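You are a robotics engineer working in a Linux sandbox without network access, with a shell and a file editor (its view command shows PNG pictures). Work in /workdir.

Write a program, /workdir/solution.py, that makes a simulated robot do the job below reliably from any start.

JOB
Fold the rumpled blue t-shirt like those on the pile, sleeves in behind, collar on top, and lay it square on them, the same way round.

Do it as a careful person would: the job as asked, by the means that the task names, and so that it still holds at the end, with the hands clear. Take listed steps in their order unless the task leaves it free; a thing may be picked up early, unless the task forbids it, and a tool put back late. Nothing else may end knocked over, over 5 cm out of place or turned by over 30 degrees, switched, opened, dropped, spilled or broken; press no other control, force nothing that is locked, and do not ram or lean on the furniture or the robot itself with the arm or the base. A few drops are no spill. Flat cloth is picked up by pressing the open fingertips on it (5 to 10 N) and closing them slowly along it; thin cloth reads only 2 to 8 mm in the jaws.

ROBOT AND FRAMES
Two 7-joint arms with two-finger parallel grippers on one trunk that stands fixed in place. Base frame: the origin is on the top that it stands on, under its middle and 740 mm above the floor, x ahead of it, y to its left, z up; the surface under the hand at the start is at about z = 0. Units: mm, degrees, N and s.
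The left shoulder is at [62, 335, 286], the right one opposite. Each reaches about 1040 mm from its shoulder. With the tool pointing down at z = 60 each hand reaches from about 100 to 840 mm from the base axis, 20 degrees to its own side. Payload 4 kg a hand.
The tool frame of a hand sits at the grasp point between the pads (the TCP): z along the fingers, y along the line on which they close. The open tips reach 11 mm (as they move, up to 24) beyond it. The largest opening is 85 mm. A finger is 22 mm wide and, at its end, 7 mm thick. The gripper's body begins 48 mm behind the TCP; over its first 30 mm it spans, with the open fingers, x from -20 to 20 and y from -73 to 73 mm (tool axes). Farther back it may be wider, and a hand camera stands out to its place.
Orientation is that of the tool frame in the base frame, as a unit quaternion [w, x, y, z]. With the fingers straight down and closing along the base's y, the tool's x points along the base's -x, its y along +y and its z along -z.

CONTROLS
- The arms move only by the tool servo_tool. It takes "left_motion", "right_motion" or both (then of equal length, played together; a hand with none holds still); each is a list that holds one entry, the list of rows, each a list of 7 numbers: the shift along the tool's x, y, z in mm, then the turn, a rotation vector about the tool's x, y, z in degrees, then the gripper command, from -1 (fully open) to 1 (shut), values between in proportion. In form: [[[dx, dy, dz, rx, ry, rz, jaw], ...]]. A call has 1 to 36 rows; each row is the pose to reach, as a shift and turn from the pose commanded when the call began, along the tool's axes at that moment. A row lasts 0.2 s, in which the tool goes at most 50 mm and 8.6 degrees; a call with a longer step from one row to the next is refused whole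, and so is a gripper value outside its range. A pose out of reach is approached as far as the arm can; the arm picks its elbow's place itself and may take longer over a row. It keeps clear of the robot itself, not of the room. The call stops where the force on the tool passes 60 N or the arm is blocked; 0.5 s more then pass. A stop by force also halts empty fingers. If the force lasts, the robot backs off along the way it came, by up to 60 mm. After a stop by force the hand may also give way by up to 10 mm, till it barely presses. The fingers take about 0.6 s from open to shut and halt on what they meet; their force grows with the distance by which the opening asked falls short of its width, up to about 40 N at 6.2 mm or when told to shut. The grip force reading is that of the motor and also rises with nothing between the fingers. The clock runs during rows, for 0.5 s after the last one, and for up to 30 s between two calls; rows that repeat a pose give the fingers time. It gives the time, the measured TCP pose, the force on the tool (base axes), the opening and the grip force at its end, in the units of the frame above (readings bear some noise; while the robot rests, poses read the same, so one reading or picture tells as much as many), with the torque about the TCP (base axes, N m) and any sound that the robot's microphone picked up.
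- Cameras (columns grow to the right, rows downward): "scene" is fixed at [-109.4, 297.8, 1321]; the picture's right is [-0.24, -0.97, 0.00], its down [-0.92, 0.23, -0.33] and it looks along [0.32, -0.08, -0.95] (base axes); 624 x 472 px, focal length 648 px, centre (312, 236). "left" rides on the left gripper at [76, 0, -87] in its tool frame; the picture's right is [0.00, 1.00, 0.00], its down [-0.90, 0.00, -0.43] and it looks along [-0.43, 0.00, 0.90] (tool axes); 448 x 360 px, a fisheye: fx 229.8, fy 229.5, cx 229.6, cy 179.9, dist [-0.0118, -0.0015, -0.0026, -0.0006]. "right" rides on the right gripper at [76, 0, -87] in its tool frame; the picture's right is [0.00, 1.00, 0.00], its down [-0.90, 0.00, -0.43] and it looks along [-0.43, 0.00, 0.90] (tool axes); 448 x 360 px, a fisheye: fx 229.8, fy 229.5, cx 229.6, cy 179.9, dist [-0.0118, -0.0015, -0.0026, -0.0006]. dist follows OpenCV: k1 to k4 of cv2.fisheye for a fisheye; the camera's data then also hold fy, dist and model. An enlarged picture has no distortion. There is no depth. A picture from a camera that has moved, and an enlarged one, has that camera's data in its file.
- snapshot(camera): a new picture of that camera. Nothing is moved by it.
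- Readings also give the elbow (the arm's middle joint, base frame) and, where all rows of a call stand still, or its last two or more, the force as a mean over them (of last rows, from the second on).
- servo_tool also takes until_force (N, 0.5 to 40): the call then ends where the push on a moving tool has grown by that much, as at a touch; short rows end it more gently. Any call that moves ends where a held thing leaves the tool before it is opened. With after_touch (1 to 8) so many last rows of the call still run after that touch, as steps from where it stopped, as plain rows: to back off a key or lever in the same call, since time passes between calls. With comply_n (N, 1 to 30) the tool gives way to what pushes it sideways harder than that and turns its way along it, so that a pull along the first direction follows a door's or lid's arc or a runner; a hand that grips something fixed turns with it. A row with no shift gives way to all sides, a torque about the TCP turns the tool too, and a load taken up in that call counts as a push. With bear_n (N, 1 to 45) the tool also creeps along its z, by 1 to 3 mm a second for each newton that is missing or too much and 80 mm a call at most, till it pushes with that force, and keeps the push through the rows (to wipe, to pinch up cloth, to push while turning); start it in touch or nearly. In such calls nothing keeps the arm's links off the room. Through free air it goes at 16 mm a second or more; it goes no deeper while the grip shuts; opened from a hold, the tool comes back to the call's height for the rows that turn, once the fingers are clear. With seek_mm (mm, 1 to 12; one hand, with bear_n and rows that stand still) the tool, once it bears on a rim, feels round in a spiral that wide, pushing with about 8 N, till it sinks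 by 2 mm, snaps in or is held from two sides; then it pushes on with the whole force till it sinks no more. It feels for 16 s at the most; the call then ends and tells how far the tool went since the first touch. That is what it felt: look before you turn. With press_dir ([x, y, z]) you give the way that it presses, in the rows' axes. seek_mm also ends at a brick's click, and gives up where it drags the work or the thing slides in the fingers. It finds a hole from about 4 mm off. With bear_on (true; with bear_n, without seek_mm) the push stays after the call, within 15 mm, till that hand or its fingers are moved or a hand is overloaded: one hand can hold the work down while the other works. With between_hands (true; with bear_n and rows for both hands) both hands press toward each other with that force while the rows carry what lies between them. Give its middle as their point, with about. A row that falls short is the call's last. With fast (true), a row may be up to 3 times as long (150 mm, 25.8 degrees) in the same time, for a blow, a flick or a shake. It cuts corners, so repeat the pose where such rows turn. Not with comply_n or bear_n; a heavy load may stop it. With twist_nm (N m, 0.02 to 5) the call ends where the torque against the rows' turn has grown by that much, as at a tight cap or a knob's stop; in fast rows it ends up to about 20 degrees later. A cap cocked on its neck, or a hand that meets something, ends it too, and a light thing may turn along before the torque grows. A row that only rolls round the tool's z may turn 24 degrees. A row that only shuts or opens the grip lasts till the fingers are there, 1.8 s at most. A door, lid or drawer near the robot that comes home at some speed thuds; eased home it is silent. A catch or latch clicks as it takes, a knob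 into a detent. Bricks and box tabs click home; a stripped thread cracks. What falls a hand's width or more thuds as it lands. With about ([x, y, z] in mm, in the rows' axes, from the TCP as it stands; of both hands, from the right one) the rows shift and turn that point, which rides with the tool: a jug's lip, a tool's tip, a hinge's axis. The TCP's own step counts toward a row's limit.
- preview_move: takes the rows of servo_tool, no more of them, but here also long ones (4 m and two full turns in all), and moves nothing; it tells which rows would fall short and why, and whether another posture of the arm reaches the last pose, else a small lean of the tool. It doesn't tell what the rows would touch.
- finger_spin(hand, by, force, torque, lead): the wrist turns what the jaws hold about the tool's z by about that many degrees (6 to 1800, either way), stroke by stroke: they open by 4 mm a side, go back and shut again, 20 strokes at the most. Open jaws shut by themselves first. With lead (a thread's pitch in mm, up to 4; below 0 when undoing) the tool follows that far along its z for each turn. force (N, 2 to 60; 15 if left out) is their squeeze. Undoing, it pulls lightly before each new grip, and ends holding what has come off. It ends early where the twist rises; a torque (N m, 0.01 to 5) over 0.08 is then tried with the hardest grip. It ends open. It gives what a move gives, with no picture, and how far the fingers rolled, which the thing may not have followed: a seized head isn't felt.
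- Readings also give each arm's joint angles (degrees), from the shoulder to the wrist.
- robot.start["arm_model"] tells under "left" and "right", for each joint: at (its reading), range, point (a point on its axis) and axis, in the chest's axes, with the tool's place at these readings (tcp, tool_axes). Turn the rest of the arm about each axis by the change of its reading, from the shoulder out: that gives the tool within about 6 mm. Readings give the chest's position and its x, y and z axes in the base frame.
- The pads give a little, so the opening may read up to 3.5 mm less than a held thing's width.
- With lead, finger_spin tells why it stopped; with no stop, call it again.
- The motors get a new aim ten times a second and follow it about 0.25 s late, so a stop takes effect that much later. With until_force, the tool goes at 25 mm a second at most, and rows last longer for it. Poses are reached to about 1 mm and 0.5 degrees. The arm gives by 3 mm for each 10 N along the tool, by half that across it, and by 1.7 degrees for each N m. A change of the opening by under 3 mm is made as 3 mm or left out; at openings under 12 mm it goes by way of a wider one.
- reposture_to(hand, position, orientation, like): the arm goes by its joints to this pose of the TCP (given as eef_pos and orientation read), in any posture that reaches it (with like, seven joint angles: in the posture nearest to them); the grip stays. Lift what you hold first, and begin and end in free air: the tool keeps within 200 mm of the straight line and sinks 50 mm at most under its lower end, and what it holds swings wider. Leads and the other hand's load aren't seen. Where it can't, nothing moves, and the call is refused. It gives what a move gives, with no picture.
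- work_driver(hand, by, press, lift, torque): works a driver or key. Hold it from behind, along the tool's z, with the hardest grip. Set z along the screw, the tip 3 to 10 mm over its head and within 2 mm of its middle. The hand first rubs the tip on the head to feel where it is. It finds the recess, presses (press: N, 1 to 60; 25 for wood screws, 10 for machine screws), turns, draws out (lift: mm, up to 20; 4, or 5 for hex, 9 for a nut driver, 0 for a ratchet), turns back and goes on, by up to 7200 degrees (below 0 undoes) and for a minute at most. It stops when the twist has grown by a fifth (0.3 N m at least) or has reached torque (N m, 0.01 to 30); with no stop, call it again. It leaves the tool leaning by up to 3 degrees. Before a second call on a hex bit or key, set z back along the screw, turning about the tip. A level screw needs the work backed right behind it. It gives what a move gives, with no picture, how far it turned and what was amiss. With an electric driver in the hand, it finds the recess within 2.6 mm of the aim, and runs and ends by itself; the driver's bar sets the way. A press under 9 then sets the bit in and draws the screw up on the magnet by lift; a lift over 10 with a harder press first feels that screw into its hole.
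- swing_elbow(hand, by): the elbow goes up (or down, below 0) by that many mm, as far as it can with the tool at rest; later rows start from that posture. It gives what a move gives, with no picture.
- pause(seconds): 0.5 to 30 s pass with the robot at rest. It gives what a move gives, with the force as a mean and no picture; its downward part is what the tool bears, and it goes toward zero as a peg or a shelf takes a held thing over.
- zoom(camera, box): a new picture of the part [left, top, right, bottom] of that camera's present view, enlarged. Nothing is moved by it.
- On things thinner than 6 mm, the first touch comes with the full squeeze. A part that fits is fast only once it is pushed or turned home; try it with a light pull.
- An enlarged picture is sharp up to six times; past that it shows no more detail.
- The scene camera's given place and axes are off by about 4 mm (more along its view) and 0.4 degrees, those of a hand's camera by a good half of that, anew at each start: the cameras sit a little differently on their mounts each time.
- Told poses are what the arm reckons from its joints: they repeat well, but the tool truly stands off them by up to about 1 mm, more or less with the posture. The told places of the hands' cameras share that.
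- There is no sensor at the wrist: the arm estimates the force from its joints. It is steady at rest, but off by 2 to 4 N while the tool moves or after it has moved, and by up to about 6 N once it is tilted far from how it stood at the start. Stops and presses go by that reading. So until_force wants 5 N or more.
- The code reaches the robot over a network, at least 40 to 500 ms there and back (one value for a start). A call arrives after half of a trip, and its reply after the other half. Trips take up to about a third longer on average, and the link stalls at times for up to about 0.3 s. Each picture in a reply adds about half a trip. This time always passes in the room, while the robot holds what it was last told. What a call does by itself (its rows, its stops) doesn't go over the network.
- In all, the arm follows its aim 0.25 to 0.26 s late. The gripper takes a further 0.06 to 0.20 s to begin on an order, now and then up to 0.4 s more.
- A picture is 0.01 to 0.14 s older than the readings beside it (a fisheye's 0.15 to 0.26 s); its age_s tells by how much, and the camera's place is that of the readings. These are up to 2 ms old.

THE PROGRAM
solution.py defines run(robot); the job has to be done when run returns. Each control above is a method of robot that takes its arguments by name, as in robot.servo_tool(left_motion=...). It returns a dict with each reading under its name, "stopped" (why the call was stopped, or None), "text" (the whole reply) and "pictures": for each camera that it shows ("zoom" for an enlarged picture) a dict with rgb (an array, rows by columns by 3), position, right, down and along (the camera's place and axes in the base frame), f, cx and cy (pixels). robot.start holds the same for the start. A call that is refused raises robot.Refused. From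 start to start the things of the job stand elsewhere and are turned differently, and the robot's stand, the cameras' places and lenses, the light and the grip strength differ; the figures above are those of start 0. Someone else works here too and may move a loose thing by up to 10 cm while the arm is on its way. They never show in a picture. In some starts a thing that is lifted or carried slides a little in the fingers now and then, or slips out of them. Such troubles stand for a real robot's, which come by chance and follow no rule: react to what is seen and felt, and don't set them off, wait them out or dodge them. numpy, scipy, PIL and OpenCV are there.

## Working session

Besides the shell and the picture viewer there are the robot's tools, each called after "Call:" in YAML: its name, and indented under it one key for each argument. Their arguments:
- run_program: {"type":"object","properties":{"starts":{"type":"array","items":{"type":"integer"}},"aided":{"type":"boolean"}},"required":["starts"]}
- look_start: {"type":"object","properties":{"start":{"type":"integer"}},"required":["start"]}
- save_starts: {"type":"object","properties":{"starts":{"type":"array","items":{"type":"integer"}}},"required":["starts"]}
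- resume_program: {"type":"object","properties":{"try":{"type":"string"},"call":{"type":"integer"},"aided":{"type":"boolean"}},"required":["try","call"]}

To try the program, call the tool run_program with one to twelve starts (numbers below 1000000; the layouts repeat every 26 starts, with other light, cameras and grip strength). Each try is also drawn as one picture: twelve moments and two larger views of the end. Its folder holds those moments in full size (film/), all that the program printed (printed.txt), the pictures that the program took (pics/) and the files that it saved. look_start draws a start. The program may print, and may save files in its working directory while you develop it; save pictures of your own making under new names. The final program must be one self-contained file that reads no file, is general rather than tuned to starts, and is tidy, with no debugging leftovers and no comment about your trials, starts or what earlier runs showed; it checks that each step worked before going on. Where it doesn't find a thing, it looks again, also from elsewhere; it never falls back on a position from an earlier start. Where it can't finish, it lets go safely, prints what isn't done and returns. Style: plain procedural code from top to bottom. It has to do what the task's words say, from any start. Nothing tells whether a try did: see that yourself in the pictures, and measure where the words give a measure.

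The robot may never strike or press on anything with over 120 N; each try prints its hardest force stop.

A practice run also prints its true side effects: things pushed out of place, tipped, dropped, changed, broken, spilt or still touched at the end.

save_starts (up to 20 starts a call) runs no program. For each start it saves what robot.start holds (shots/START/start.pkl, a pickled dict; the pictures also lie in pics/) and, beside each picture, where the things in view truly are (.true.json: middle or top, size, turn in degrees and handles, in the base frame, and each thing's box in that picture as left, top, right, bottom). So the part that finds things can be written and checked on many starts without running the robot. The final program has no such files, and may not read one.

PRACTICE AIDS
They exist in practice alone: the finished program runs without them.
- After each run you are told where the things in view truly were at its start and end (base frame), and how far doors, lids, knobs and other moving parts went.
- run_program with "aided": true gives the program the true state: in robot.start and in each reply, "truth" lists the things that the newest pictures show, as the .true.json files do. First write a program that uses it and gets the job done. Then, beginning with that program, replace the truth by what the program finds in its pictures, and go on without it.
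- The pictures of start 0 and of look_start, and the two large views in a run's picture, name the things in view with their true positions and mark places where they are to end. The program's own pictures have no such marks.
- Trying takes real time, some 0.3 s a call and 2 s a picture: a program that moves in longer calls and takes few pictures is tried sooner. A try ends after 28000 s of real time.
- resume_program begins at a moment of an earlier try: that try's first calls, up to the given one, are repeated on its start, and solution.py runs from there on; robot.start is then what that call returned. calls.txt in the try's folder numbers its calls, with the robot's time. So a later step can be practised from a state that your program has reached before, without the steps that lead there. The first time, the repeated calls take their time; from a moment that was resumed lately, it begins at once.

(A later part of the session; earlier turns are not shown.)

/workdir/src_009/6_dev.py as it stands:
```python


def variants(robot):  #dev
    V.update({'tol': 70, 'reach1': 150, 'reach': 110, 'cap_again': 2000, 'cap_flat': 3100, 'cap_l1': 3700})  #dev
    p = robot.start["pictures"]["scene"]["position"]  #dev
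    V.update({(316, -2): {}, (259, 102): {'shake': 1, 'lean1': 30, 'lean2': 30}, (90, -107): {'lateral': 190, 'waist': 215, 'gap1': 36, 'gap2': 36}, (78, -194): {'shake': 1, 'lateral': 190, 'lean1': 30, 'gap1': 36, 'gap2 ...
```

```bash
cd /workdir && cat src/5_job.py src/6_dev.py
```

```text
# ------------------------------------------------------------------ the steps of the job

def survey():
    """Find the table, the pile and roughly the shirt."""
    for hand in HANDS:
        straighten(hand)
    views = []
    for out, radius in ((30, 380), (-15, 380), (75, 380), (160, 330)):
        if out > 90 and "pile" in world:
            break
        goals = {hand: aim(rig["base"][hand] + radius * turn(out * OUTWARD[hand]), LOOK_Z, out * OUTWARD[hand], OPEN, 0j) for hand in HANDS}
        move(leg(goals, 100), leg({}, rows=2))
        views += [plan_view(photo(hand), 0) for hand in HANDS]
        if out < 75:
            continue
        world["table"] = find_table(views)
        world["on_table"] = inside(world["table"], PLAN) > 0
        log("table", fr(world["table"][0]), world["table"][1:])  #dev
        cloth = np.any([view["cloth"] for view in views], axis=0) & world["on_table"]
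        printed = np.any([opened(view["print"], 3) for view in views], axis=0) & world["on_table"]
        for centre in patches(printed) + (patches(opened(cloth, 21)) if out > 90 else []):
            if "pile" not in world:
                locate_pile(centre)
    if "pile" not in world:
        raise RuntimeError("I can't find the pile")
    loose = opened(cloth & (inside(pile_box(), PLAN) < -40), 21)
    if not loose.any():
        raise RuntimeError("I can't find the shirt")
    return PLAN[loose]


def locate_pile(centre):
    for _ in range(2):
        frame = find_pile(view_of(centre + 230 * turn(np.arange(0, 360, 45)), PILE_Z - 5), centre)
        if frame:
            world["pile"] = frame
            if abs(pile_box()[0][0] - centre) < 60:
                return
            centre = pile_box()[0][0]


def ring(points, margin=30):
    """A few points round a set of points."""
    ways = turn(np.arange(0, 360, 30))
    return points[np.argmax((points / ways[:, None]).real, axis=1)] + margin * ways


def see_shirt(points, first=()):
    """A view of the loose shirt, which is expected at points."""
    for _ in range(3):
        view = find_shirt(view_of(ring(points), first=first))
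        first = ()
        if view["pile_moved"]:
            log("PILE MOVED")  #dev
            locate_pile(pile_box()[0][0])
            view = find_shirt(view)
        if not view["shirt"].any():
            points = PLAN[world["on_table"] & (PLAN.real > 50) & (room(PLAN) > 100)]
            continue
        cut = ndimage.binary_dilation(view["shirt"]) & ~view["seen"] & (inside(world["table"], PLAN) > 0)
        if cut.sum() * CELL < 200 or find_print(view, view["shirt"]) or find_yoke(view)[0]:
            break
        points = np.r_[PLAN[view["shirt"]], PLAN[cut] + 0.3 * (PLAN[cut] - PLAN[view["shirt"]].mean())]
    return view


def take_up(view, toward=0j):
    """Take hold of a shirt that lies anyhow, by its top or by a corner that points toward.

    Tells the hand, and how high it has to go for the shirt to hang free.
    """
    points = PLAN[view["shirt"]]
    centre = points.mean()
    if len(points) * CELL ** 2 < 95000 and abs(points - centre).max() < 230 and not world.get("flat_heap"):
        eye = complex(*view["eye"][:2])
        centre = eye + 0.9 * (centre - eye)
        hand = min(HANDS, key=lambda h: strain(h, centre, 190) + 15 * (h == world["sleeve_hand"]))
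        log("heap", hand, ri(centre))  #dev
        move(leg({hand: aim(centre, 240, heading(hand, centre), OPEN, 0j), OTHER[hand]: rest(OTHER[hand])}, 100),
             leg({hand: aim(z=130)}, 60), leg({hand: aim(z=72)}, 25), leg({hand: aim(gap=20)}, rows=2), leg({hand: aim(gap=SHUT)}))
        world["flat_heap"] = True
        check_hold(hand)
        return hand, 520
    depth = depth_in(view["shirt"] | ~view["known"])
    rim = PLAN[view["shirt"] & (depth > 12) & (depth < 16)]
    share = sample(ndimage.uniform_filter((view["shirt"] | ~view["known"]).astype(np.float32), 45), rim)
    cost = 3 * crowding(rim, 25) + 500 * share - 0.3 * abs(rim - centre) - 0.6 * ((rim - centre) * np.conj(toward)).real
    cost += sum(3 * over(60, abs(rim - point)) for point in world.setdefault("tried", []))
    costs = {hand: cost + 2 * strain(hand, rim, 250, 750) + 80 * (hand != world["sleeve_hand"]) for hand in HANDS}
    hand = min(HANDS, key=lambda h: costs[h].min())
    point = rim[np.argmin(costs[hand])]
    world["tried"] = world["tried"][-2:] + [point]
    log("corner", hand, ri(point))  #dev
    move(leg({OTHER[hand]: rest(OTHER[hand])}, 100))
    pinch({hand: point}, {hand: any_closing(hand, point, 1j * (point - centre))})
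    return hand, 790


def trail(holder, top, first=()):
    """Hang the shirt from one hand and lay its lowest part on the table.

    Tells the tip of that tail, the way in which it was drawn, and the length that hung.
    """
    taker, run, sink = OTHER[holder], V.get("run", 430), 310

    def cost(frame):
        total = sum(crowding(place(frame, s), 120) for s in (30, 110, 190)) + crowding(place(frame, 300), 60) + crowding(place(frame, run), 20) / 2
        total = total + 3 * sum(strain(taker, place(frame, s), 300, 690) for s in (20, 190))
        total = total + 3 * sum(strain(holder, place(frame, s), 250, 720) for s in (0, run / 2, run))
        total = total + 3 * clash({taker: place(frame, 190), holder: place(frame, run)})
        return total + 0.1 * abs(place(frame, run) - rig["base"][holder]) + 0.1 * abs(frame[0] - rig["base"][taker]) + 0.03 * abs(frame[0] - spot(holder))

    frame, worst = best_frame(cost)
    log("trail", holder, fr(frame), "cost %.0f" % worst)  #dev
    rig["busy"] = place(frame, np.array([0, run / 2, run]))
    _, stand = look(place(frame, mesh([-70, 260], [-110, 110])), hands=[taker])
    start = frame[0]
    legs = [*first, leg({holder: aim(z=max(rig["state"][holder][2], 200))}, 60),
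            leg({holder: aim(start, min(top + 80, 800), heading(holder, start), lean=0j), taker: stand}, 80), leg({}, rows=2)]
    for _ in range(3):
        move(*legs, *[leg({holder: aim(place(frame, share * run), top - share * sink)}, 55) for share in (0, 0.25, 0.5, 0.75, 1)])
        check_hold(holder)
        points = local(frame, PLAN[find_shirt(plan_view(photo(taker)))["shirt"]])
        points = points[(abs(points.imag) < 200) & (points.real > -200)]
        landing = np.min(points.real, initial=run)
        length = top - landing * sink / run
        log("tail top %.0f landing %.0f" % (top, landing))  #dev
        if landing < -50 and top < 700:
            top = min(top + 250, 790)
        elif landing > 220:
            top = max(length + 50 if landing < 330 else top - 230, sink + 90)
        else:
            tip = points[np.argmin(points.real)]
            return place(frame, points[abs(points - tip) < 32].mean()), frame[1], length
        legs = [leg({holder: aim(start, min(top + 60, 800))}, 80), leg({}, rows=2)]
    raise RuntimeError("no tail of the shirt shows on the table")


def swing(points, goals):
    """How far the line between the hands turns when they go from points to goals."""
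    return near(bearing(goals["left"] - goals["right"]), 90) - near(bearing(points["left"] - points["right"]), 90)


def pair_goals(points, z):
    """Goals for two hands joined by cloth; they turn with the line between them, and stay above the pile."""
    by = swing({hand: spot(hand) for hand in HANDS}, points)
    lowest = {hand: (PILE_Z + 10) * (inside(pile_box(), points[hand]) > -25) for hand in HANDS}
    return {hand: aim(points[hand], max(z, lowest[hand]), rig["state"][hand][3] + by, lean=0j) for hand in HANDS}


def spin_to(points, goals):
    """How far each wrist turns when a pair of hands goes from points to goals."""
    return {hand: swing(points, goals) - heading(hand, goals[hand]) + heading(hand, points[hand]) for hand in HANDS}


def tauten(grips, most):
    """Draw the hands apart till the cloth between them pulls. Tells the grips, as far apart as they then are."""
    line = spot("left") - spot("right")
    if most:  #dev
      move(leg({hand: aim(spot(hand) + OUTWARD[hand] * line / abs(line) * most / 2) for hand in HANDS}, 5, paired=True), until_force=6)
    check_hold(*HANDS)
    middle, span = sum(grips.values()) / 2, abs(spot("left") - spot("right")) - 5 * (most > 0)
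    log("taut %.0f from %.0f, grips %.0f" % (span, abs(line), abs(grips["left"] - grips["right"])))  #dev
    return {hand: middle + (grip - middle) / abs(grip - middle) * span / 2 for hand, grip in grips.items()}


def lift(shift, z):
    """Raise what both hands have pinched, toward the bulk of the cloth."""
    move(leg(both(z=60), 35), leg({hand: aim(spot(hand) + shift, z) for hand in HANDS}, 60, paired=True))
    check_hold(*HANDS)


def carry(goals, z, step=45):
    """Take the hanging shirt to goals and let it come to rest."""
    move(leg(pair_goals(goals, z), step, paired=True), leg({}, rows=3))
    check_hold(*HANDS)
    photo("scene")  #dev


def laying(frame, grips, path, step=45):
    """Legs that take the grips through a path of (offset in the frame, z), let go and rise."""
    legs = [leg(pair_goals(placed(frame, grips, offset), z), step, paired=True) for offset, z in path]
    return [*legs, leg(both(gap=V.get("loose", 36)), rows=2), leg(both(z=path[-1][1] + 50), 25), leg(both(z=200), 50)]


def plan_spread(half, sleeve_hand):
    """Where to lay a shirt that hangs by a sleeve and a hem corner, so that its shoulders can be taken.

    Tells the cost, the frame of the held line at the end, and each hand's side in it.
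    """
    neck_line = np.array([-110 + 344j, -239 + 280j, -330 + 166j, -363 + 24j])
    shoulders = np.array([-150 + 310j, -345 + 75j])

    def cost(frame, side):
        grips = apart(side * half)
        total = 3 * sum(pair_cost(placed(frame, grips, s), 220, 820) for s in (-SPREAD_RUN, -SPREAD_RUN / 2, 0))
        total = total + sum(over(0, inside(world["table"], point)) for point in placed(frame, grips).values())
        total = total + sum(2 * over(limit, inside(world["table"], place(frame, point)))
                            for point, limit in ((0, 100), (-200j, 0), (200j, 0), (-SPREAD_RUN, -50), (-400 - 200j, -50), (-400 + 200j, -50)))
        total = total + swept_cost(frame, -SPREAD_RUN, 0, half, 85) + 120 * over(frame[1].real)
        for hand in HANDS:
            shape = (lambda p: p) if side * OUTWARD[hand] > 0 else np.conj
            bad = sum(crowding(place(frame, point), 45) for point in shape(neck_line))
            bad = bad + 2 * either_way(*(place(frame, point) for point in shape(shoulders)), 280, 720)
            total = total + (1.0 if hand == sleeve_hand else 0.25) * np.minimum(bad, 250 + 0.1 * bad)
        return total

    (frame, worst), side = min(((best_frame(lambda f: cost(f, side)), side) for side in (1, -1)), key=lambda option: option[0][1])
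    return worst, frame, side


def spread(hang, sleeve_hand):
    """Draw the shirt taut between the hands and lay it down."""
    worst, frame, side = plan_spread(hang / 2 - 20, sleeve_hand)
    log("spread", sleeve_hand, fr(frame), side, "cost %.0f" % worst)  #dev
    slack, wider = (placed(frame, apart(side * span / 2), 170 - SPREAD_RUN) for span in (hang - 170, hang - 110))
    low = min(HANDS, key=lambda hand: rig["state"][hand][2])
    move(leg({low: aim(z=150)}, 60), leg({hand: aim(point, 560, heading(hand, point), lean=0j) for hand, point in slack.items()}, 70, paired=True),
         leg({hand: aim(point) for hand, point in wider.items()}, 30, paired=True))
    check_hold(*HANDS)
    grips = tauten(apart(side), 190)
    photo("scene")  #dev
    world["trailing"] = -frame[1]
    return ("spread", place(frame, mesh([-430, -50], [grip.imag for grip in grips.values()])),
            laying(frame, grips, ((-SPREAD_RUN, 510), (5 - SPREAD_RUN, 470), (-SPREAD_RUN / 2, 255), (0, 40))))


def shake_out(holder, top):
    """Pass the lowest point from hand to hand till two far corners are held, and lay the shirt out."""
    first = ()
    for _ in range(5):
        tip, way, length = trail(holder, top, first)
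        taker = OTHER[holder]
        log("tip", ri(tip), "hang %.0f" % length)  #dev
        try:
            pinch({taker: tip}, {taker: any_closing(taker, tip, 1j * way)})
        except RuntimeError:
            first = letting_go([taker])
            continue
        if length > 640 and holds(holder):
            return spread(length, holder)
        first = [leg({holder: aim(gap=OPEN), taker: aim(z=70)}, rows=3),
                 leg({holder: aim(spot(holder) + 30 * way, max(rig["state"][holder][2] + 60, 330)), taker: aim(z=200)}, 70)]
        holder, top = taker, 790
    raise RuntimeError("the shirt doesn't hang out")


def shoulder_grips(frame, edges, up):
    """Where each hand takes a shoulder, on the table and in the frame of the shirt face up, and the cost of reaching there.

    The farther out the shoulders are taken, the flatter the shirt hangs; but the edge has to lie straight up to there.
    """
    pattern = top_edge(np.arange(NECK_HALF, SLEEVE_HALF, 1.0))
    pattern = np.interp(CELL * np.arange(edges.shape[1]), np.cumsum(abs(np.diff(pattern, prepend=pattern[0]))), pattern)
    at = np.flatnonzero((pattern.imag > 110) & (pattern.imag < V.get("lateral", WIDE_GRIP) + 2))[::-3]
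    bend = over(np.maximum.accumulate(abs(pattern - pattern[0]) - abs(edges - edges[:, :1]), axis=1)[:, at + 4], 4)
    on_table, in_frame = edges[:, at] - 13 * frame[1], pattern[at] - 13
    single = crowding(on_table, 15) + 4 * bend - 0.5 * in_frame.imag
    options = []
    for hands in (HANDS, HANDS[::-1]):
        reach = pair_cost(dict(zip(hands, (on_table[0][:, None], on_table[1]))), 230, 770)
        cost = reach + single[0][:, None] + single[1]
        i, j = np.unravel_index(np.argmin(cost), cost.shape)
        grips = dict(zip(hands, (in_frame[i].conj(), in_frame[j]) if up else (in_frame[i], in_frame[j].conj())))
        options.append((cost[i, j] + 0.25 * world["flat"][np.sign(grips["left"].imag)], dict(zip(hands, (on_table[0, i], on_table[1, j]))),
                        grips, reach[i, j] + crowding(on_table[[0, 1], [i, j]], 15).sum()))
    return min(options, key=lambda option: option[0])[1:]


def plan_flat(grips):
    """Where to lay the shirt flat from these grips, so that its chest shows and its waist can be taken."""
    def cost(frame):
        total = 2 * sum(pair_cost(placed(frame, grips, s), 220, 810) for s in (-FLAT_RUN, -FLAT_RUN / 2, 0))
        waists = {side: placed(frame, apart(side * WIDE_GRIP), -WAIST_LINE) for side in (1, -1)}
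        total = total + np.minimum(*(3 * pair_cost(waists[side], 285, 705) + 0.5 * world["doubled"][side] for side in (1, -1)))
        total = total + 2 * sum(crowding(point, 45) for point in waists[1].values())
        total = total + sum(crowding(place(frame, p), 30) for p in mesh([-130, -240], [-110, 110]))
        total = total + 0.5 * sum(crowding(place(frame, p), 15) for p in (73j, -73j, *mesh([-300, -430], [-SHIRT_HALF, 0, SHIRT_HALF])))
        total = total + sum(over(-90, inside(world["table"], place(frame, p))) for p in mesh([-60, -FLAT_RUN - 50], [-200, 200]))
        total = total + pile_cost(frame, -SHIRT_LENGTH, -40, SHIRT_HALF, 10)
        return total + swept_cost(frame, 40 - SHIRT_LENGTH, -40, SHIRT_HALF, 60) + 0.2 * swept_cost(frame, -290, -150, SLEEVE_HALF, 50)

    return best_frame(cost)


def lay_flat(view, frame, points, grips):
    """Hang the shirt by its shoulders and lay it flat, face up."""
    middle, gap = sum(points.values()) / 2, 44
    closings = {hand: any_closing(hand, point, frame[1]) for hand, point in points.items()}
    shifts = {hand: closings[hand] * ((middle - point) / abs(middle - point) / closings[hand]).real * gap / 2 for hand, point in points.items()}
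    grips = {hand: point - 1j * np.sign(point.imag) * (3 + abs(shifts[hand])) for hand, point in grips.items()}
    goal, worst = plan_flat(grips)
    log("lay flat", fr(frame), "up" if face_up(view, frame) else "down", ri(list(points.values())), ri(list(grips.values())), "to", fr(goal), "cost %.0f" % worst)  #dev
    run = max(run for run in range(FLAT_RUN, 681, 20) if run == FLAT_RUN or (
        pair_cost(placed(goal, grips, -run), 220, 810) + swept_cost(goal, -run - 50, -FLAT_RUN - 50, SHIRT_HALF, 60) < 20
        and inside(world["table"], place(goal, -run - 50 + np.array([-200j, 200j]))).min() > -70))
    pinch(points, closings, spin=spin_to(points, placed(goal, grips)), gap=gap, shifts=shifts)
    lift(0.6 * (PLAN[view["shirt"]].mean() - middle), 450)
    grips = tauten(grips, 70 + over(abs(grips["left"] - grips["right"]), abs(points["left"] - points["right"])))
    carry(placed(goal, grips, -run), 690, 60)
    log("run", run)  #dev
    world["expect"] = goal  #dev
    return ("flat", place(goal, mesh([10, -450], [-250, 250])),
            laying(goal, grips, ((-run, 40 + 0.85 * run), (-run / 2, 40 + 0.42 * run), (0, 35))))


def side_grips(side, collar_hand, length=FOLD_LENGTH):
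    """The two places on a side fold by which the doubled shirt is carried; the one at the collar takes the hem too."""
    hem = 2 * length - SHIRT_LENGTH + 6
    return {collar_hand: 1j * side * NEAR_LINE - max(hem, 55) - V.get("hemgrip", 22), OTHER[collar_hand]: 1j * side * NEAR_LINE + 22 - length}


def side_options(frame):
    """For each side fold and each hand at the collar: the cost of carrying from frame to the pile."""
    costs = {}
    for option in [(side, hand) for side in (1, -1) for hand in HANDS]:
        grips = side_grips(*option)
        far = {hand: np.conj(point) for hand, point in grips.items()}
        start, end = placed(frame, grips), placed(world["pile"], grips)
        costs[option] = (pair_cost(start, 290, 700) + 0.6 * pair_cost(end, 200, 800) + 0.3 * pair_cost(placed(world["pile"], far), 190, 1000)
                         + 0.3 * over(abs(swing(start, end)), 90))
    return costs


def waist_grips(frame, edges, down):
    """Where each hand takes the flat shirt on a line that far below the neck, and the cost of reaching there."""
    across = edges[:, None] - np.arange(SHIRT_HALF - V.get("waist", WIDE_GRIP), 110, 8)
    in_frame = 1j * across * [[1], [-1]]
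    on_table = place(frame, in_frame - down)
    options = []
    for hands in (HANDS, HANDS[::-1]):
        reach = pair_cost(dict(zip(hands, (on_table[0][:, None], on_table[1]))), 255, 735) + np.add.outer(*crowding(on_table, 22))
        cost = reach - 0.4 * np.add.outer(*across) + 0.25 * world["doubled"][OUTWARD[hands[0]]]
        best = np.unravel_index(np.argmin(cost), cost.shape)
        options.append((cost[best], dict(zip(hands, on_table[[0, 1], best])), dict(zip(hands, in_frame[[0, 1], best])), reach[best]))
    return min(options, key=lambda option: option[0])[1:]


def plan_doubled(grips, down=WAIST_LINE):
    """Where to lay the doubled shirt from these grips, so that a side fold, or after a low fold the shoulders, can be taken."""
    def cost(frame):
        total = 2 * sum(pair_cost(placed(frame, grips, s), 220, 810) for s in (70, -130, 25 - down))
        if down == LOW_LINE:
            shoulders = placed(frame, apart(WIDE_GRIP), -90).values()
            total = total + 3 * either_way(*shoulders, 280, 710) + sum(crowding(point, 55) for point in shoulders)
        else:
            total = total + 3 * np.minimum.reduce(list(side_options(frame).values()))
            total = total + sum(crowding(place(frame, p), 45) for p in mesh([-33, -FOLD_LENGTH / 2, -FOLD_LENGTH], [-FOLD_HALF, FOLD_HALF]))
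        total = total + sum(crowding(place(frame, p), 25) for p in (73j, -73j)) + 2 * pile_cost(frame, -down - 15, -20, SHIRT_HALF, 20)
        total = total + 0.7 * sum(crowding(place(frame, p), 20) for p in mesh([-90, -230, -FOLD_LENGTH], [-SHIRT_HALF, SHIRT_HALF]))
        total = total + 0.2 * sum(crowding(place(frame, p), 0) for p in mesh([-200], [-SLEEVE_HALF, SLEEVE_HALF]))
        total = total + sum(over(-70, inside(world["table"], place(frame, p))) for p in mesh([100], [-SHIRT_HALF, SHIRT_HALF]))
        return total + swept_cost(frame, -down - 15, 70, SHIRT_HALF, 60)

    return best_frame(cost)


def fold_length(frame, points, grips, down):
    """Hang the flat shirt by its waist and lay it down doubled, with its hem behind."""
    goal, worst = plan_doubled(grips, down)
    hang = down - NARROW / 2
    log("length fold", fr(frame), down, ri(list(points.values())), ri(list(grips.values())), "to", fr(goal), "cost %.0f" % worst)  #dev
    pinch(points, dict.fromkeys(HANDS, frame[1]), spin=spin_to(points, placed(goal, grips, -hang)))
    lift(0, hang + 70)
    grips = tauten(grips, V.get("taut1", 40))
    carry(placed(goal, grips, 100), hang + 100, 55)
    world["expect"] = goal  #dev
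    return ("opened" if down == LOW_LINE else "doubled", place(goal, mesh([20, -FOLD_LENGTH - 20], [-280, 280])),
            laying(goal, grips, ((110, hang + 60), (-hang / 2, hang / 2 - 15), (15 - hang, 25), (-hang, 20))))


def fold_sides(frame, length):
    """Hang the doubled shirt by one side fold and lay it on the pile with both sides behind."""
    locate_pile(pile_box()[0][0])
    costs = side_options(frame)
    side, collar_hand = min(costs, key=costs.get)
    grips = side_grips(side, collar_hand, length)
    points = placed(frame, grips)
    pile = place(world["pile"], (length - FOLD_LENGTH) / 2 - 5), world["pile"][1]
    gap, inward = V.get("gap2", NARROW), -1j * side
    log("side fold", fr(frame), side, collar_hand, "cost %.0f" % min(costs.values()), ri(list(points.values())), "to", fr(pile), ri(list(placed(pile, grips).values())))  #dev
    pinch(points, dict.fromkeys(HANDS, 1j * frame[1]), spin=spin_to(points, placed(pile, grips, 100 * inward)), gap=gap)
    width, sleeve = NEAR_LINE + V.get("far", FAR_LINE), SLEEVE_HALF - V.get("far", FAR_LINE)
    lift(200 * inward * frame[1], width + sleeve + 40)
    grips = tauten(grips, V.get("taut2", 24))
    carry(placed(pile, grips, (width - sleeve) * inward), PILE_Z + width + sleeve + 25, 40)
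    path = ((width - sleeve, width + sleeve - 37), (width, width - 27), (gap / 2 + 15, 40), (gap / 2, 25))
    return "piled", None, laying(pile, grips, [(w * inward, PILE_Z + z) for w, z in path], V.get("step2", 35))


def put_down():
    """Lower whatever is held to a free part of the table and let go. Tells where."""
    free = PLAN[::8, ::8].ravel()
    centre = free[np.argmin(crowding(free, 260) + sum(strain(hand, free, 300, 650) for hand in HANDS))]
    for hand in sorted(HANDS, key=lambda hand: rig["state"][hand][2]):
        if holds(hand) and not holds(OTHER[hand]):
            move(leg({hand: aim(z=max(rig["state"][hand][2], 500)), OTHER[hand]: aim(z=max(rig["state"][OTHER[hand]][2], 200))}))
            move(leg({OTHER[hand]: rest(OTHER[hand])}, 80), leg({hand: aim(centre, 620, heading(hand, centre), lean=0j)}, 60), leg({hand: aim(z=120)}, 60))
        move(leg({hand: aim(gap=NARROW)}, rows=2), leg({hand: aim(z=max(rig["state"][hand][2], 200))}))
    return centre + mesh([-250, 250], [-250, 250])


def next_step(stage, view):
    """Do what the shirt's look calls for, up to the laying. Tells the new stage, where it will lie, and the legs that lay it."""
    yoke, edges = find_yoke(view)
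    chest = find_print(view, view["shirt"])
    expect = world.pop("expect", None)  #dev
    if expect: log("expected", stage, fr(expect), *[f and (ri(local(expect, f[0])), round(bearing(f[1] / expect[1]), 1)) for f in (yoke, chest)])  #dev
    if chest and yoke and abs(chest[0] - yoke[0]) < 15:
        chest = (chest[0] + yoke[0]) / 2, (chest[1] + yoke[1]) / abs(chest[1] + yoke[1])
    if chest and stage == "doubled":
        length, skew = cross_fold(view, chest) or (FOLD_LENGTH, 0)
        log("lengths %.0f skew %.1f" % (length, skew), ri(side_edges(view, chest, 300)))  #dev
        if abs(length - FOLD_LENGTH) < V.get("tol", 13) and abs(skew) < V.get("skew", 4):
            return fold_sides((chest[0], chest[1] * turn(skew / 2)), length)
    if chest and stage == "flat":
        sides = side_edges(view, chest, WAIST_LINE)
        down = WAIST_LINE if sides.min() > V.get("side", 205) and sides.sum() > V.get("sides", 445) else LOW_LINE
        if time.time() - rig["t0"] > V.get("cap_prep", 1e9): down = WAIST_LINE  #dev
        points, grips, cost = waist_grips(chest, side_edges(view, chest, down), down)
        log("waist", ri(sides), "cost %.0f" % cost)  #dev
        if cost < V.get("reach1", 60):
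            cap("l1")  #dev
            return fold_length(chest, points, grips, down)
    if yoke and stage != "doubled":
        points, grips, cost = shoulder_grips(yoke, edges, face_up(view, yoke))
        log("shoulders cost %.0f" % cost)  #dev
        if cost < V.get("reach", 70):
            cap("flat")  #dev
            return lay_flat(view, yoke, points, grips)
    cap("again")  #dev
    return shake_out(*take_up(view, world["trailing"] if stage == "spread" else 0j))


def take_off_pile():
    """Take hold of the shirt that lies on the pile. Tells the hand, and how high it has to go for the shirt to hang free."""
    centre, way = pile_box()[0]
    hand = min(HANDS, key=lambda h: strain(h, centre) + 15 * (h == world["sleeve_hand"]))
    log("off pile", hand)  #dev
    move(leg({OTHER[hand]: rest(OTHER[hand])}, 100))
    pinch({hand: centre}, {hand: any_closing(hand, centre, way)}, PILE_Z + 12)
    move(leg({hand: aim(z=600)}, 50))
    return hand, 560


def final_look(first):
    points = ring(place(world["pile"], mesh([0, -FOLD_LENGTH], [-FOLD_HALF, FOLD_HALF])), 40)
    hand, goal = look(points, PILE_Z + 15)
    move(*first, leg({hand: goal, OTHER[hand]: rest(OTHER[hand])}, 100), leg({}, rows=1))
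    view = plan_view(photo(hand), PILE_Z + 15)
    photo("scene")  #dev
    chest = find_print(view, inside(pile_box(), PLAN) > -40)
    log("final", chest and (ri(local(world["pile"], chest[0])), round(bearing(chest[1] / world["pile"][1]), 1)))  #dev
    stand, out = spot(hand), turn(rig["state"][hand][3])
    for shift in (0, 70j + 40, -70j + 40):
        if shift:
            move(leg({hand: aim(stand + shift * out)}), leg({}, rows=2))
        c, r, _ = pixels(photo(hand), points, PILE_Z + 15)
        rig["robot"].zoom(camera=hand, box=[max(0, int(c.min())), max(0, int(r.min())), min(447, int(c.max())), min(359, int(r.max()))])
        rig["n"] += 1; log(" ", rig["n"], "zoom", hand)  #dev


def cap(name):  #dev
    if time.time() - rig["t0"] > V.get("cap_" + name, 1e9): raise TimeoutError("CAP")  #dev


def weigh_hands():
    """Which hand had better hold which side in each step, with the pile where it is."""
    world["sleeve_hand"] = min(HANDS, key=lambda hand: plan_spread(350, hand)[0] + 60 * (hand == "right"))
    world["doubled"] = {side: plan_doubled(apart(side * WIDE_GRIP))[1] for side in (1, -1)}
    world["flat"] = {side: plan_flat(apart(side * 205, -80))[1] for side in (1, -1)}
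    log("weighed", world["sleeve_hand"], world["doubled"], world["flat"])  #dev


def job():
    stage, points, legs = "rumpled", survey(), ()
    weigh_hands()
    for _ in range(30):
        try:
            if stage == "piled":
                final_look(legs)
                cap("redo")  #dev
                stage, points, legs = shake_out(*take_off_pile())
            view = see_shirt(points, legs)
            photo("scene")  #dev
            if not view["shirt"].any():
                print("Not done: I can't find the shirt.")
                return
            for hand in HANDS:
                if abs(rig["reading"][hand + "_joint angles"][2]) > 20:
                    straighten(hand)
            stage, points, legs = next_step(stage, view)
        except RuntimeError as trouble:
            log("TROUBLE", trouble)  #dev
            stage, points, legs = "rumpled", put_down(), ()


def run(robot):
    rig.update(robot=robot, reading=robot.start, state={}, sent={}, base={}, dazzled=dict.fromkeys(HANDS, False))
    rig.update(t0=time.time(), n=0); world.clear(); variants(robot)  #dev
    for hand in HANDS:
        base = np.add(robot.start["arm_model"][hand]["point"][0], robot.start["chest position"])
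        rig["base"][hand], rig["state"][hand] = complex(*base[:2]), aim(yaw=0, gap=OPEN)
        resync(hand)
    try:
        job()
    except Exception:  #dev
        log(traceback.format_exc()); print("EXC", traceback.format_exc()[-100:])  #dev


def variants(robot):  #dev
    V.update({'tol': 28, 'skew': 7, 'reach1': 110, 'reach': 100, 'cap_again': 2700, 'cap_flat': 3400, 'cap_prep': 2500, 'cap_l1': 3900, 'cap_redo': 2600})  #dev
    p = robot.start["pictures"]["scene"]["position"]  #dev
    V.update({(316, -2): {}, (259, 102): {'far': 165}, (90, -107): {'far': 185}, (378, -106): {'taut2': 0}, (210, -334): {'hemgrip': 35}, (-8, -144): {'taut2': 0, 'taut1': 0, 'far': 185}, (62, -213): {}, (469, -430): {'hemgrip': 35, 'far': 165}, (-49, -183): {'step2': 22}, (20, -246): {'far': 185, 'hemgrip': 35}, (141, -182): {}, (332, -210): {'taut2': 0, 'far': 165, 'step2': 22}}.get((round(float(p[0])), round(float(p[1]))), {})); log(V)  #dev
```

```bash
cd /workdir; ls tools runs | head -150; wc -l tools/*
```

```text
runs:
002_start1
004_start4
005_start10
005_start17
005_start2
005_start4
007_start10
007_start17
007_start2
007_start28
007_start30
007_start36
007_start4
007_start43
007_start54
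007_start56
007_start62
007_start69
008_start1
008_start10
008_start11
008_start12
008_start13
008_start17
008_start2
008_start22
008_start25
008_start4
008_start7
008_start8
009_start1
009_start11
009_start12
009_start13
009_start16
009_start17
009_start18
009_start2
009_start25
009_start4
009_start7
009_start8
010_start0
010_start14
010_start15
010_start21
010_start23
010_start24
010_start3
010_start5
010_start9
011_start1
011_start10
011_start12
011_start13
011_start16
011_start17
011_start18
011_start2
011_start20
011_start6
011_start7
011_start8

tools:
cloth.py
ed.py
fake.py
fin.py
geo.py
kin.py
lanes.py
lay.py
layouts.json
layouts.py
lg.sh
looks.py
mock.py
mont.py
piles.json
plans.py
prints.json
prints.py
prints2.py
real.py
seq.py
tails.py
yk.py
yk2.py
   28 tools/cloth.py
    5 tools/ed.py
   24 tools/fake.py
   22 tools/fin.py
   32 tools/geo.py
   34 tools/kin.py
   14 tools/lanes.py
   18 tools/lay.py
    0 tools/layouts.json
   43 tools/layouts.py
    3 tools/lg.sh
   25 tools/looks.py
  155 tools/mock.py
   15 tools/mont.py
    0 tools/piles.json
   24 tools/plans.py
    0 tools/prints.json
   14 tools/prints.py
   13 tools/prints2.py
   36 tools/real.py
   21 tools/seq.py
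   12 tools/tails.py
   11 tools/yk.py
   16 tools/yk2.py
  565 total
```

```bash
cd /workdir && cat tools/mock.py tools/kin.py tools/ed.py tools/lanes.py tools/real.py tools/piles.json
```

```text
# rough stand-in for the robot: single-layer cloth without self contact, kinematic arms, flat rendering
import sys,os,pickle,json,time,numpy as np,cv2,mujoco
sys.path[:0]=['/workdir/tools','/workdir']
from scipy.spatial.transform import Rotation as Rot
from cloth import pattern
from kin import Arm
from geo import project
H=('left','right'); LAY=json.load(open('/workdir/tools/layouts.json')); LAY['10']['c']=[290,-180]
for i,p in {0:[[-200,-200],-135],3:[[-195,-205],-140],9:[[-260,-215],-135],14:[[-220,-200],-130],21:[[-200,200],-45],24:[[-200,190],-50],5:[[145,-620],-90],23:[[90,-600],-92]}.items():
    if not LAY[str(i)]['pile']: LAY[str(i)]['pile']=p
if os.path.exists('/workdir/tools/piles.json'):
    for i,p in json.load(open('/workdir/tools/piles.json')).items(): LAY[i]['pile']=p
def seg(a,b,c,d):
    t=np.linspace(0,1,9)[:,None]; return np.linalg.norm((a+t*(b-a))[:,None]-(c+t*(d-c))[None],axis=-1).min()
class Refused(Exception): pass
class Robot:
    Refused=Refused
    def __init__(s,i,young=1.2e4):
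        s.start=pickle.load(open(f'/workdir/shots/{i%26}/start.pkl','rb')); s.r=dict(s.start); s.L=L=LAY[str(i%26)]; s.rng=np.random.default_rng(i); s.film=[]; s.warn=[]
        s.P,s.T=pattern(33); n=s.n=len(s.P); pc,py=L['pile']; s.pc=complex(*pc); s.pd=np.exp(1j*np.radians(py+90)); s.tc=complex(*L['c']); s.td=np.exp(1j*np.radians(L['a']))
        q=(s.P[:,0]+1j*(s.P[:,1]-330))*np.exp(2j*np.pi*s.rng.random())+complex(*L['heap'])
        bodies=''.join(f'<body name="b{k}" pos="{q[k].real/1e3} {q[k].imag/1e3} 0.05"><joint type="slide" axis="1 0 0"/><joint type="slide" axis="0 1 0"/><joint type="slide" axis="0 0 1"/><geom size="0.004" mass="{0.16/n}" contype="0" conaffinity="1" friction="0.6" solref="0.01 1"/></body>' for k in range(n))
        s.m=m=mujoco.MjModel.from_xml_string(f'''<mujoco><size memory="60M"/><option timestep="0.005" solver="CG" iterations="30" tolerance="1e-5" jacobian="sparse"/>
<worldbody><geom type="plane" size="3 3 .1" friction="0.6" conaffinity="0"/><geom type="box" size=".186 .143 .039" pos="{pc[0]/1e3} {pc[1]/1e3} 0" euler="0 0 {py+90}" friction="0.6" conaffinity="0"/>{bodies}</worldbody>
<deformable><flex name="c" dim="2" radius="0.002" body="{' '.join(f'b{k}' for k in range(n))}" vertex="{' '.join(['0']*3*n)}" element="{' '.join(map(str,s.T.ravel()))}"><contact contype="0" conaffinity="0" selfcollide="none" internal="false"/>
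<elasticity young="{young}" poisson="0" thickness="0.006" elastic2d="bend"/></flex></deformable><equality><flex flex="c" solref="0.01 1" solimp="0.97 0.99 0.001"/></equality></mujoco>''')
        s.d=mujoco.MjData(m); m.dof_damping[:]=0.16/n*4; s.x0=np.c_[q.real,q.imag,q.real*0+50]; s.pins={h:{} for h in H}; s.layer=np.zeros(n); s.clock=0; s.M0=m.dof_M0.copy()
        s.arm={h:Arm(s.start,h) for h in H}; s.q={h:np.array(s.start[h+'_joint angles'],float) for h in H}; s.gap={h:85 for h in H}
        s.pose={h:(np.array(s.r[h+'_eef_pos'],float),Rot.from_quat(np.roll(s.r[h+'_orientation'],-1))) for h in H}
        k=int(np.argmin(np.linalg.norm(s.P-[s.rng.normal()*50,330+s.rng.normal()*50],axis=1))); s.pins['left']={k:np.zeros(3)}; s.mass(); hp=np.array(L['heap'],float)
        for z,tt,j in((550,2,0),(550,1,0),(250,1.2,25),(130,.6,25),(20,.6,0)): s.step({'left':np.r_[hp+s.rng.normal(size=2)*j,z]},tt)
        s.pins['left']={}; s.mass(); s.step({},0.6); x=s.X(); s.d.qpos[:]+=np.tile(np.r_[hp-(x[:,:2].max(0)+x[:,:2].min(0))/2,0],n)/1e3; s.heap=True
    def X(s): return s.x0+s.d.qpos.reshape(-1,3)*1e3
    def mass(s):
        s.m.dof_M0[:]=s.M0; s.m.dof_armature[:]=0
        for h in H:
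            for k in s.pins[h]: s.m.dof_M0[3*k:3*k+3]=100; s.m.dof_armature[3*k:3*k+3]=100
    def floor(s,p):
        q=(p[...,0]+1j*p[...,1]-s.pc)/s.pd; return 39.*((abs(q.real)<186)&(abs(q.imag)<143))
    def step(s,tips,T):
        N=int(round(T/0.005)); x=s.X(); idx=[];v=[]
        for h,p in tips.items():
            for k,o in s.pins[h].items(): idx.append(k); v.append((p+o-x[k])/1e3/T)
        if idx: s.frozen=False
        if getattr(s,'frozen',0): return
        if not idx and abs(s.d.qvel).max()<0.01 and s.clock: return
        for j in range(N):
            if idx: s.d.qvel.reshape(-1,3)[idx]=v
            mujoco.mj_step(s.m,s.d)
        s.clock+=1; x=s.X(); h=x[:,2]-s.floor(x); s.layer=np.where(h>14,s.clock+h/50,s.layer)
    def tip(s,h): return s.pose[h][0]+s.pose[h][1].apply([0,0,24])
    def grip(s,h,g):
        if g>1 and s.pins[h]:
            s.pins[h]={}; s.mass()
            if getattr(s,'taut',None) is not None and not any(s.pins.values()) and os.environ.get('IDEAL'):
                a,b=[complex(*s.tip(k)[:2]) for k in H]; mid=(a+b)/2; u=(a-b)/abs(a-b); n=1j*u*np.sign(((s.taut-mid)/(1j*u)).real)
                sg=1 if s.rng.random()<.7 else -1; Q=(s.P[:,0]*(1 if s.rng.random()<.5 else -1)+1j*s.P[:,1]-(-349+189j))/(.784+.621j); z=mid+sg*u*(379-Q.real)+n*(abs(Q.imag)-80)
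                x=np.c_[z.real,z.imag,z.real*0]; x[:,2]=s.floor(x)+5; s.d.qpos[:]=((x-s.x0)/1e3).ravel(); s.d.qvel[:]=0; s.layer=s.clock+(Q.imag>0)*1.; s.frozen=True
            if not any(s.pins.values()): s.taut=None
        if g<1<s.gap[h]:
            p=s.tip(h); x=s.X(); e=s.pose[h][1].inv().apply(x-p); dist=np.hypot(e[:,0],e[:,1]*0.7); ok=np.where((dist<27)&(abs(x[:,2]-p[2])<(90 if s.heap else 30)))[0]
            if len(ok):
                if s.heap: ok=[ok[np.argmax(s.layer[ok])]]; s.heap=False
                pick=[]
                for k in sorted(ok,key=lambda k:dist[k]):
                    if all(np.linalg.norm(s.P[k]-s.P[j])>70 for j in pick): pick.append(k)
                s.pins[h]={k:np.r_[(x[k]-p)[:2],0] for k in pick}; s.mass(); s.say('grip',h,[s.P[k].round().tolist() for k in pick])
        s.gap[h]=g
    def say(s,*a): print('   MOCK',*a,file=open('log.txt','a'))
    def check(s,hs):
        W={}; pts={}
        for h in H:
            if h in hs:
                s.q[h],e=s.arm[h].ik(s.pose[h][0],s.pose[h][1].as_matrix(),s.q[h],it=12,margin=1); W['ik '+h]=(-e*300,-8)
            p,R,P,A=s.arm[h].fk(s.q[h]); pts[h]=[P[1],P[3],P[5],s.tip(h)]
            W['mast '+h]=(min(seg(a,b,np.array([-25,0,0.]),np.array([-25,0,900.])) for a,b in zip(pts[h],pts[h][1:])),85)
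        W['arms']=(min(seg(a,b,c,d) for a,b in zip(pts['left'],pts['left'][1:]) for c,d in zip(pts['right'],pts['right'][1:])),130)
        x=s.X(); q=(x[:,0]+1j*x[:,1]-s.tc)/s.td; W['off table']=(-((abs(q.real)>600)|(abs(q.imag)>350)).mean()*100,-25)
        for k,(v,lim) in W.items():
            if v<lim: s.w[k]=min(s.w.get(k,1e9),round(v))
    def reply(s,dt,stopped=None):
        s.r['t']=round(s.r['t']+dt,1); s.r['stopped']=stopped; s.r['text']=''
        for h in H:
            s.r[h+'_eef_pos']=s.pose[h][0].tolist(); s.r[h+'_orientation']=np.roll(s.pose[h][1].as_quat(),1).tolist(); s.r[h+'_joint angles']=s.q[h].tolist()
            s.r[h+'_opening']=5.0 if s.pins[h] else round(s.gap[h],1)
        return dict(s.r)
    def servo_tool(s,fast=False,bear_n=None,until_force=None,**kw):
        rows={h:np.array(kw[h+'_motion'][0]) for h in H if h+'_motion' in kw}; k=3 if fast else 1; s.w={}; stopped=None
        assert not(fast and bear_n) and len({len(r) for r in rows.values()})==1
        for h,r in rows.items():
            assert 0<len(r)<=36 and np.isfinite(r).all(); a=np.vstack([np.zeros(7),r]); R=Rot.from_rotvec(a[:,3:6],degrees=True)
            if np.linalg.norm(np.diff(a[:,:3],axis=0),axis=1).max()>50*k or np.degrees((R[:-1].inv()*R[1:]).magnitude()).max()>8.6*k: s.say('STEP TOO LONG'); raise Refused('step')
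        if bear_n:
            for h in rows: p=s.tip(h); s.pose[h][0][2]+=s.floor(p)+3-p[2]
        p0=dict(s.pose)
        for i in range(len(r)):
            for h in rows: s.pose[h]=(p0[h][0]+p0[h][1].apply(rows[h][i,:3]),p0[h][1]*Rot.from_rotvec(rows[h][i,3:6],degrees=True))
            s.step({h:s.tip(h) for h in H},0.2)
            for h in rows: s.grip(h,(1-rows[h][i,6])*42.5)
            s.check(rows)
            if all(s.pins.values()):
                x=s.X(); e=max(np.linalg.norm(x[a]-x[b])-np.linalg.norm(s.P[a]-s.P[b]) for a in s.pins['left'] for b in s.pins['right'])
                if e>0 and until_force: stopped='touch'; break
                if e>25: s.w['overstretch']=round(e)
        s.step({h:s.tip(h) for h in H},0.6)
        if until_force and np.linalg.norm(s.tip('left')-s.tip('right'))>570: s.taut=complex(*(s.tip('left')+s.tip('right'))[:2])/2
        if s.w: s.say('WARN',s.w); s.warn.append(s.w)
        return s.reply(0.2*(i+1)+0.8+(1.8 if bear_n else 0),stopped)
    def pause(s,seconds): s.step({h:s.tip(h) for h in H},seconds); return s.reply(seconds)
    def reposture_to(s,hand,position,orientation,like=None):
        s.pose[hand]=(np.array(position),Rot.from_quat(np.roll(orientation,-1))); s.q[hand]=s.arm[hand].ik(position,s.pose[hand][1].as_matrix(),like)[0]; return s.reply(8)
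    def render(s,p,shape):
        c,r=np.meshgrid(np.arange(shape[1])-p['cx'],np.arange(shape[0])-p['cy']); rr=np.hypot(c,r)/p['f']+1e-9
        th=rr*(1+0.0135*rr*rr) if 'model' in p else np.arctan(rr); k=np.sin(th)/rr/p['f']
        D=(c*k)[...,None]*p['right']+(r*k)[...,None]*p['down']+np.cos(th)[...,None]*p['along']
        def hit(z): t=(z-p['position'][2])/np.minimum(D[...,2],-1e-3); return complex(*p['position'][:2])+t*(D[...,0]+1j*D[...,1])
        im=np.full((*shape,3),(110,105,100),np.uint8); g=hit(0); q=(g-s.tc)/s.td; im[(abs(q.real)<600)&(abs(q.imag)<350)]=(200,195,170)
        for b in(0,-70,60+330j,60-330j): im[abs(g-b)<46]=(60,62,70) if abs(b)<100 else (225,225,225)
        for z in(5,20,35):
            q=(hit(z)-s.pc)/s.pd-186; a=abs(q.imag); im[(q.real>-372)&(a<143)&(q.real<-np.where(a<73,25*(1-(a/73)**2),.473*(a-73)))]=(75,100,155) if z>30 else (50,65,110)
        im[(abs(q.real+185)<20)&(a<100)]=(225,220,215); im[(abs(q.real+228)<10)&(a<100)]=(150,125,105)
        x=s.X(); uv=project(p,x); L=s.layer[s.T].mean(1)
        for t in s.T[np.argsort(L)]:
            if abs(uv[t]).max()>1500 or np.ptp(uv[t],axis=0).max()>200: continue
            nrm=np.cross(x[t[1]]-x[t[0]],x[t[2]]-x[t[0]]); up=nrm@(p['position']-x[t[0]])>0; m=s.P[t].mean(0); sh=0.7+0.3*abs(nrm[2])/np.linalg.norm(nrm)
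            col=np.array((70,90,140) if up else (60,85,130))*sh
            cv2.fillConvexPoly(im,np.int32(uv[t]*16),col.tolist(),8,4)
            if up and abs(m[0])<130 and 120<m[1]<250:
                A=cv2.getAffineTransform(np.float32(s.P[t]),np.float32(uv[t]))
                for y0,y1,c in((156,196,(225,220,215)),(201,207,(190,150,100)),(216,230,(150,125,105))):
                    ar,pl=cv2.intersectConvexConvex(np.float32(s.P[t]),np.float32([[-99,y0],[99,y0],[99,y1],[-99,y1]]))
                    if ar>0: cv2.fillConvexPoly(im,np.int32((pl[:,0]@A[:,:2].T+A[:,2])*16),c,8,4)
        return im
    def zoom(s,camera,box): pass
    def snapshot(s,camera):
        if camera=='scene':
            p=dict(position=np.array([200,-100,3000.]),right=np.array([0,-1.,0]),down=np.array([-1.,0,0]),along=np.array([0,0,-1.]),f=600,cx=150,cy=140); im=p['rgb']=s.render(p,(280,300)); im=im[:,:,::-1].copy()
            for h in H: cv2.polylines(im,[np.int32(project(p,np.array([[60,330 if h=='left' else -330,0],s.tip(h)])))],False,(0,0,255) if s.pins[h] else (0,200,0))
            s.film.append(im)
        else:
            x,R=s.pose[camera]; p=dict(s.start['pictures'][camera],position=x+R.apply([76,0,-87]),right=R.apply([0,1,0]),down=R.apply([-.9027,0,-.4302]),along=R.apply([-.4302,0,.9027])); p['rgb']=s.render(p,(360,448))
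        s.reply(0.3); return {'pictures':{camera:p}}
def one(i):
    import importlib,solution; importlib.reload(solution); d=f'/tmp/mock/{i}'; os.makedirs(d,exist_ok=True); os.chdir(d); open('log.txt','w'); t=time.time()
    r=Robot(i); solution.run(r); r.snapshot('scene')
    from mont import mont
    mont(r.film,8,'film.png'); x=r.X(); q=(x[:,0]+1j*x[:,1]-r.pc)/r.pd; W={}
    for w in r.warn:
        for k,v in w.items(): W[k]=min(W.get(k,1e9),v)
    L=open('log.txt').read()
    return f"{i} t={r.r['t']} real={time.time()-t:.0f} along {q.real.min()+186:.0f} {q.real.max()-186:.0f} across {q.imag.min()+143:.0f} {q.imag.max()-143:.0f} spread {L.count('spread')} flat {L.count('lay flat')} L1 {L.count('length fold')} L2 {L.count('side fold')} trouble {L.count('TROUBLE')} {W}"
if __name__=='__main__':
    from multiprocessing import Pool
    with Pool(2) as p:
        for r in p.imap(one,[int(a) for a in sys.argv[1:]]): print(r,flush=True)
import numpy as np, pickle
from scipy.spatial.transform import Rotation as Rot
def rod(a,t):
    K=np.array([[0,-a[2],a[1]],[a[2],0,-a[0]],[-a[1],a[0],0]])
    return np.eye(3)+np.sin(t)*K+(1-np.cos(t))*K@K
class Arm:
    def __init__(s,start,h):
        m=start['arm_model'][h]; c=np.array(start['chest position'])
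        s.at=np.array(m['at']); s.rng=np.array(m['range']); s.pt=np.array(m['point'])+c
        s.ax=np.array(m['axis']); s.ax/=np.linalg.norm(s.ax,axis=1)[:,None]
        s.tcp=np.array(m['tcp'])+c; s.R=Rot.from_matrix(np.array(m['tool_axes']).T).as_matrix()
    def fk(s,q):
        R=np.eye(3);t=np.zeros(3);P=[];A=[]
        for i in range(7):
            P.append(R@s.pt[i]+t);A.append(R@s.ax[i])
            r=rod(s.ax[i],np.radians(q[i]-s.at[i])); t=t+R@(s.pt[i]-r@s.pt[i]); R=R@r
        return R@s.tcp+t,R@s.R,np.array(P),np.array(A)
    def ik(s,p,R,q,it=60,margin=3):
        q=np.array(q,float)
        for k in range(it):
            p0,R0,P,A=s.fk(q)
            e=np.r_[(p-p0)/300,Rot.from_matrix(R@R0.T).as_rotvec()]
            if np.linalg.norm(e)<1e-3: break
            J=np.vstack([np.cross(A,p0-P).T/300,A.T])
            w=np.ones(7)
            for _ in range(2):
                Jw=J*w; dq=w*(Jw.T@np.linalg.solve(Jw@Jw.T+1e-3*np.eye(6),e))
                w=np.where(((q<=s.rng[:,0]+margin+.1)&(dq<0))|((q>=s.rng[:,1]-margin-.1)&(dq>0)),0,w)
            dq=np.degrees(dq); dq*=min(1,20/np.abs(dq).max())
            q=np.clip(q+dq,s.rng[:,0]+margin,s.rng[:,1]-margin)
        return q,np.linalg.norm(e)
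def Rz(a): return Rot.from_euler('z',a,degrees=True).as_matrix()
def tool(yaw=0,tilt=0,roll=0):
    return Rz(yaw)@Rot.from_euler('y',-tilt,degrees=True).as_matrix()@np.diag([1.,-1,-1])@Rz(roll)
H,M,SEE,P,J=['/workdir/src/'+x for x in('1_head.py','2_move.py','3_see.py','4_plan.py','5_job.py')]
def sub(f,a,b,n=1):
    s=open(f).read(); assert s.count(a)>=1,(f,a); assert n!=1 or s.count(a)==1,(f,a,s.count(a)); open(f,'w').write(s.replace(a,b))
def cut(f,a,b,new):
    s=open(f).read(); i=s.index(a); j=s.index(b,i+1) if b else len(s); open(f,'w').write(s[:i]+new+s[j:])
# writes src/6_dev.py from a dict start -> variant
import pickle,sys
def write(base,lanes):
    T={}
    for i,v in lanes.items():
        p=pickle.load(open(f'/workdir/shots/{i}/start.pkl','rb'))['pictures']['scene']['position']; T[(round(float(p[0])),round(float(p[1])))]=v
    assert len(T)==len(lanes)
    open('/workdir/src/6_dev.py','w').write(f'''

def variants(robot):  #dev
    V.update({base!r})  #dev
    p = robot.start["pictures"]["scene"]["position"]  #dev
    V.update({T!r}.get((round(float(p[0])), round(float(p[1]))), {{}})); log(V)  #dev
''')
# run the program's perception on saved pictures
import sys,json,glob,os,numpy as np,cv2
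sys.path[:0]=['/workdir/tools','/workdir']
import solution as S
from mont import mont
LAY=json.load(open('/workdir/tools/layouts.json')); LAY['10']['c']=[290,-180]
for i,p in json.load(open('/workdir/tools/piles.json')).items(): LAY[i]['pile']=p
OUT=[]
S.log=lambda *a: OUT.append(' '.join(map(str,a)))
def load(f):
    p=json.load(open(f[:-4]+'.json')); p={k:(np.array(v) if isinstance(v,list) else v) for k,v in p.items()}
    p['rgb']=cv2.imread(f)[:,:,::-1].copy(); return p
def setup(i):
    L=LAY[str(i%26)]; S.world.clear(); S.rig['dazzled']=dict(left=0,right=0); S.rig['base']={'left':60+330j,'right':60-330j}
    S.world['table']=((complex(*L['c']),S.turn(L['a'])),600,350); S.world['on_table']=S.inside(S.world['table'],S.PLAN)>0
    if L['pile']:
        d=S.turn(L['pile'][1]+90); S.world['pile']=(complex(*L['pile'][0])+186*d,d)
def planrgb(p,z=5):
    c,r,seen=S.pixels(p,S.PLAN,z); im=cv2.remap(p['rgb'],c,r,cv2.INTER_LINEAR)[:,:,::-1].copy(); im[~seen]//=3; return im
def px(pts):
    q=(np.asarray(pts)-S.CORNER)/S.CELL; return np.int32(np.stack([q.imag,q.real],-1)*16)
def line(im,pts,col,closed=False): cv2.polylines(im,[px(pts)],closed,col,1,cv2.LINE_AA,4)
def crop(im,c,h=170):
    q=(c-S.CORNER)/S.CELL; return cv2.getRectSubPix(im,(2*h,2*h),(q.imag,q.real))[::-1,::-1].copy()
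def outline(im,m,col):
    cs,_=cv2.findContours(m.astype(np.uint8),cv2.RETR_LIST,cv2.CHAIN_APPROX_NONE); cv2.drawContours(im,cs,-1,col,1)
if __name__=='__main__':
    ims=[];lab=[]
    for f in sys.argv[1:]:
        i=int(f.split('start')[1].split('/')[0]); setup(i); p=load(f); v=S.find_shirt(S.plan_view(p)); im=planrgb(p); OUT.clear()
        outline(im,v['shirt'],(0,255,0)); outline(im,v['print'],(0,0,255))
        ok=S.find_yoke(v)[0]; fr,ed=S.V['last']
        for e in ed: line(im,e,(0,255,255))
        print(i,OUT,ok is not None,fr and S.face_up(v,fr),fr and S.lengths(v,fr))
        ims.append(crop(im,S.PLAN[v['shirt']].mean())); lab.append(i)
    mont([cv2.resize(i,None,fx=1,fy=1,interpolation=cv2.INTER_CUBIC) for i in ims],4,'/workdir/view/a.png',1.0,lab)
{"0": [[-219, -219], -141], "3": [[-262, -220], -130], "9": [[-273, -217], -130], "14": [[-213, -174], -125], "21": [[-215, 160], -230], "24": [[-197, 190], -209], "5": [[156, -619], -90], "15": [[249, -608], -87], "23": [[100, -583], -97]}
```

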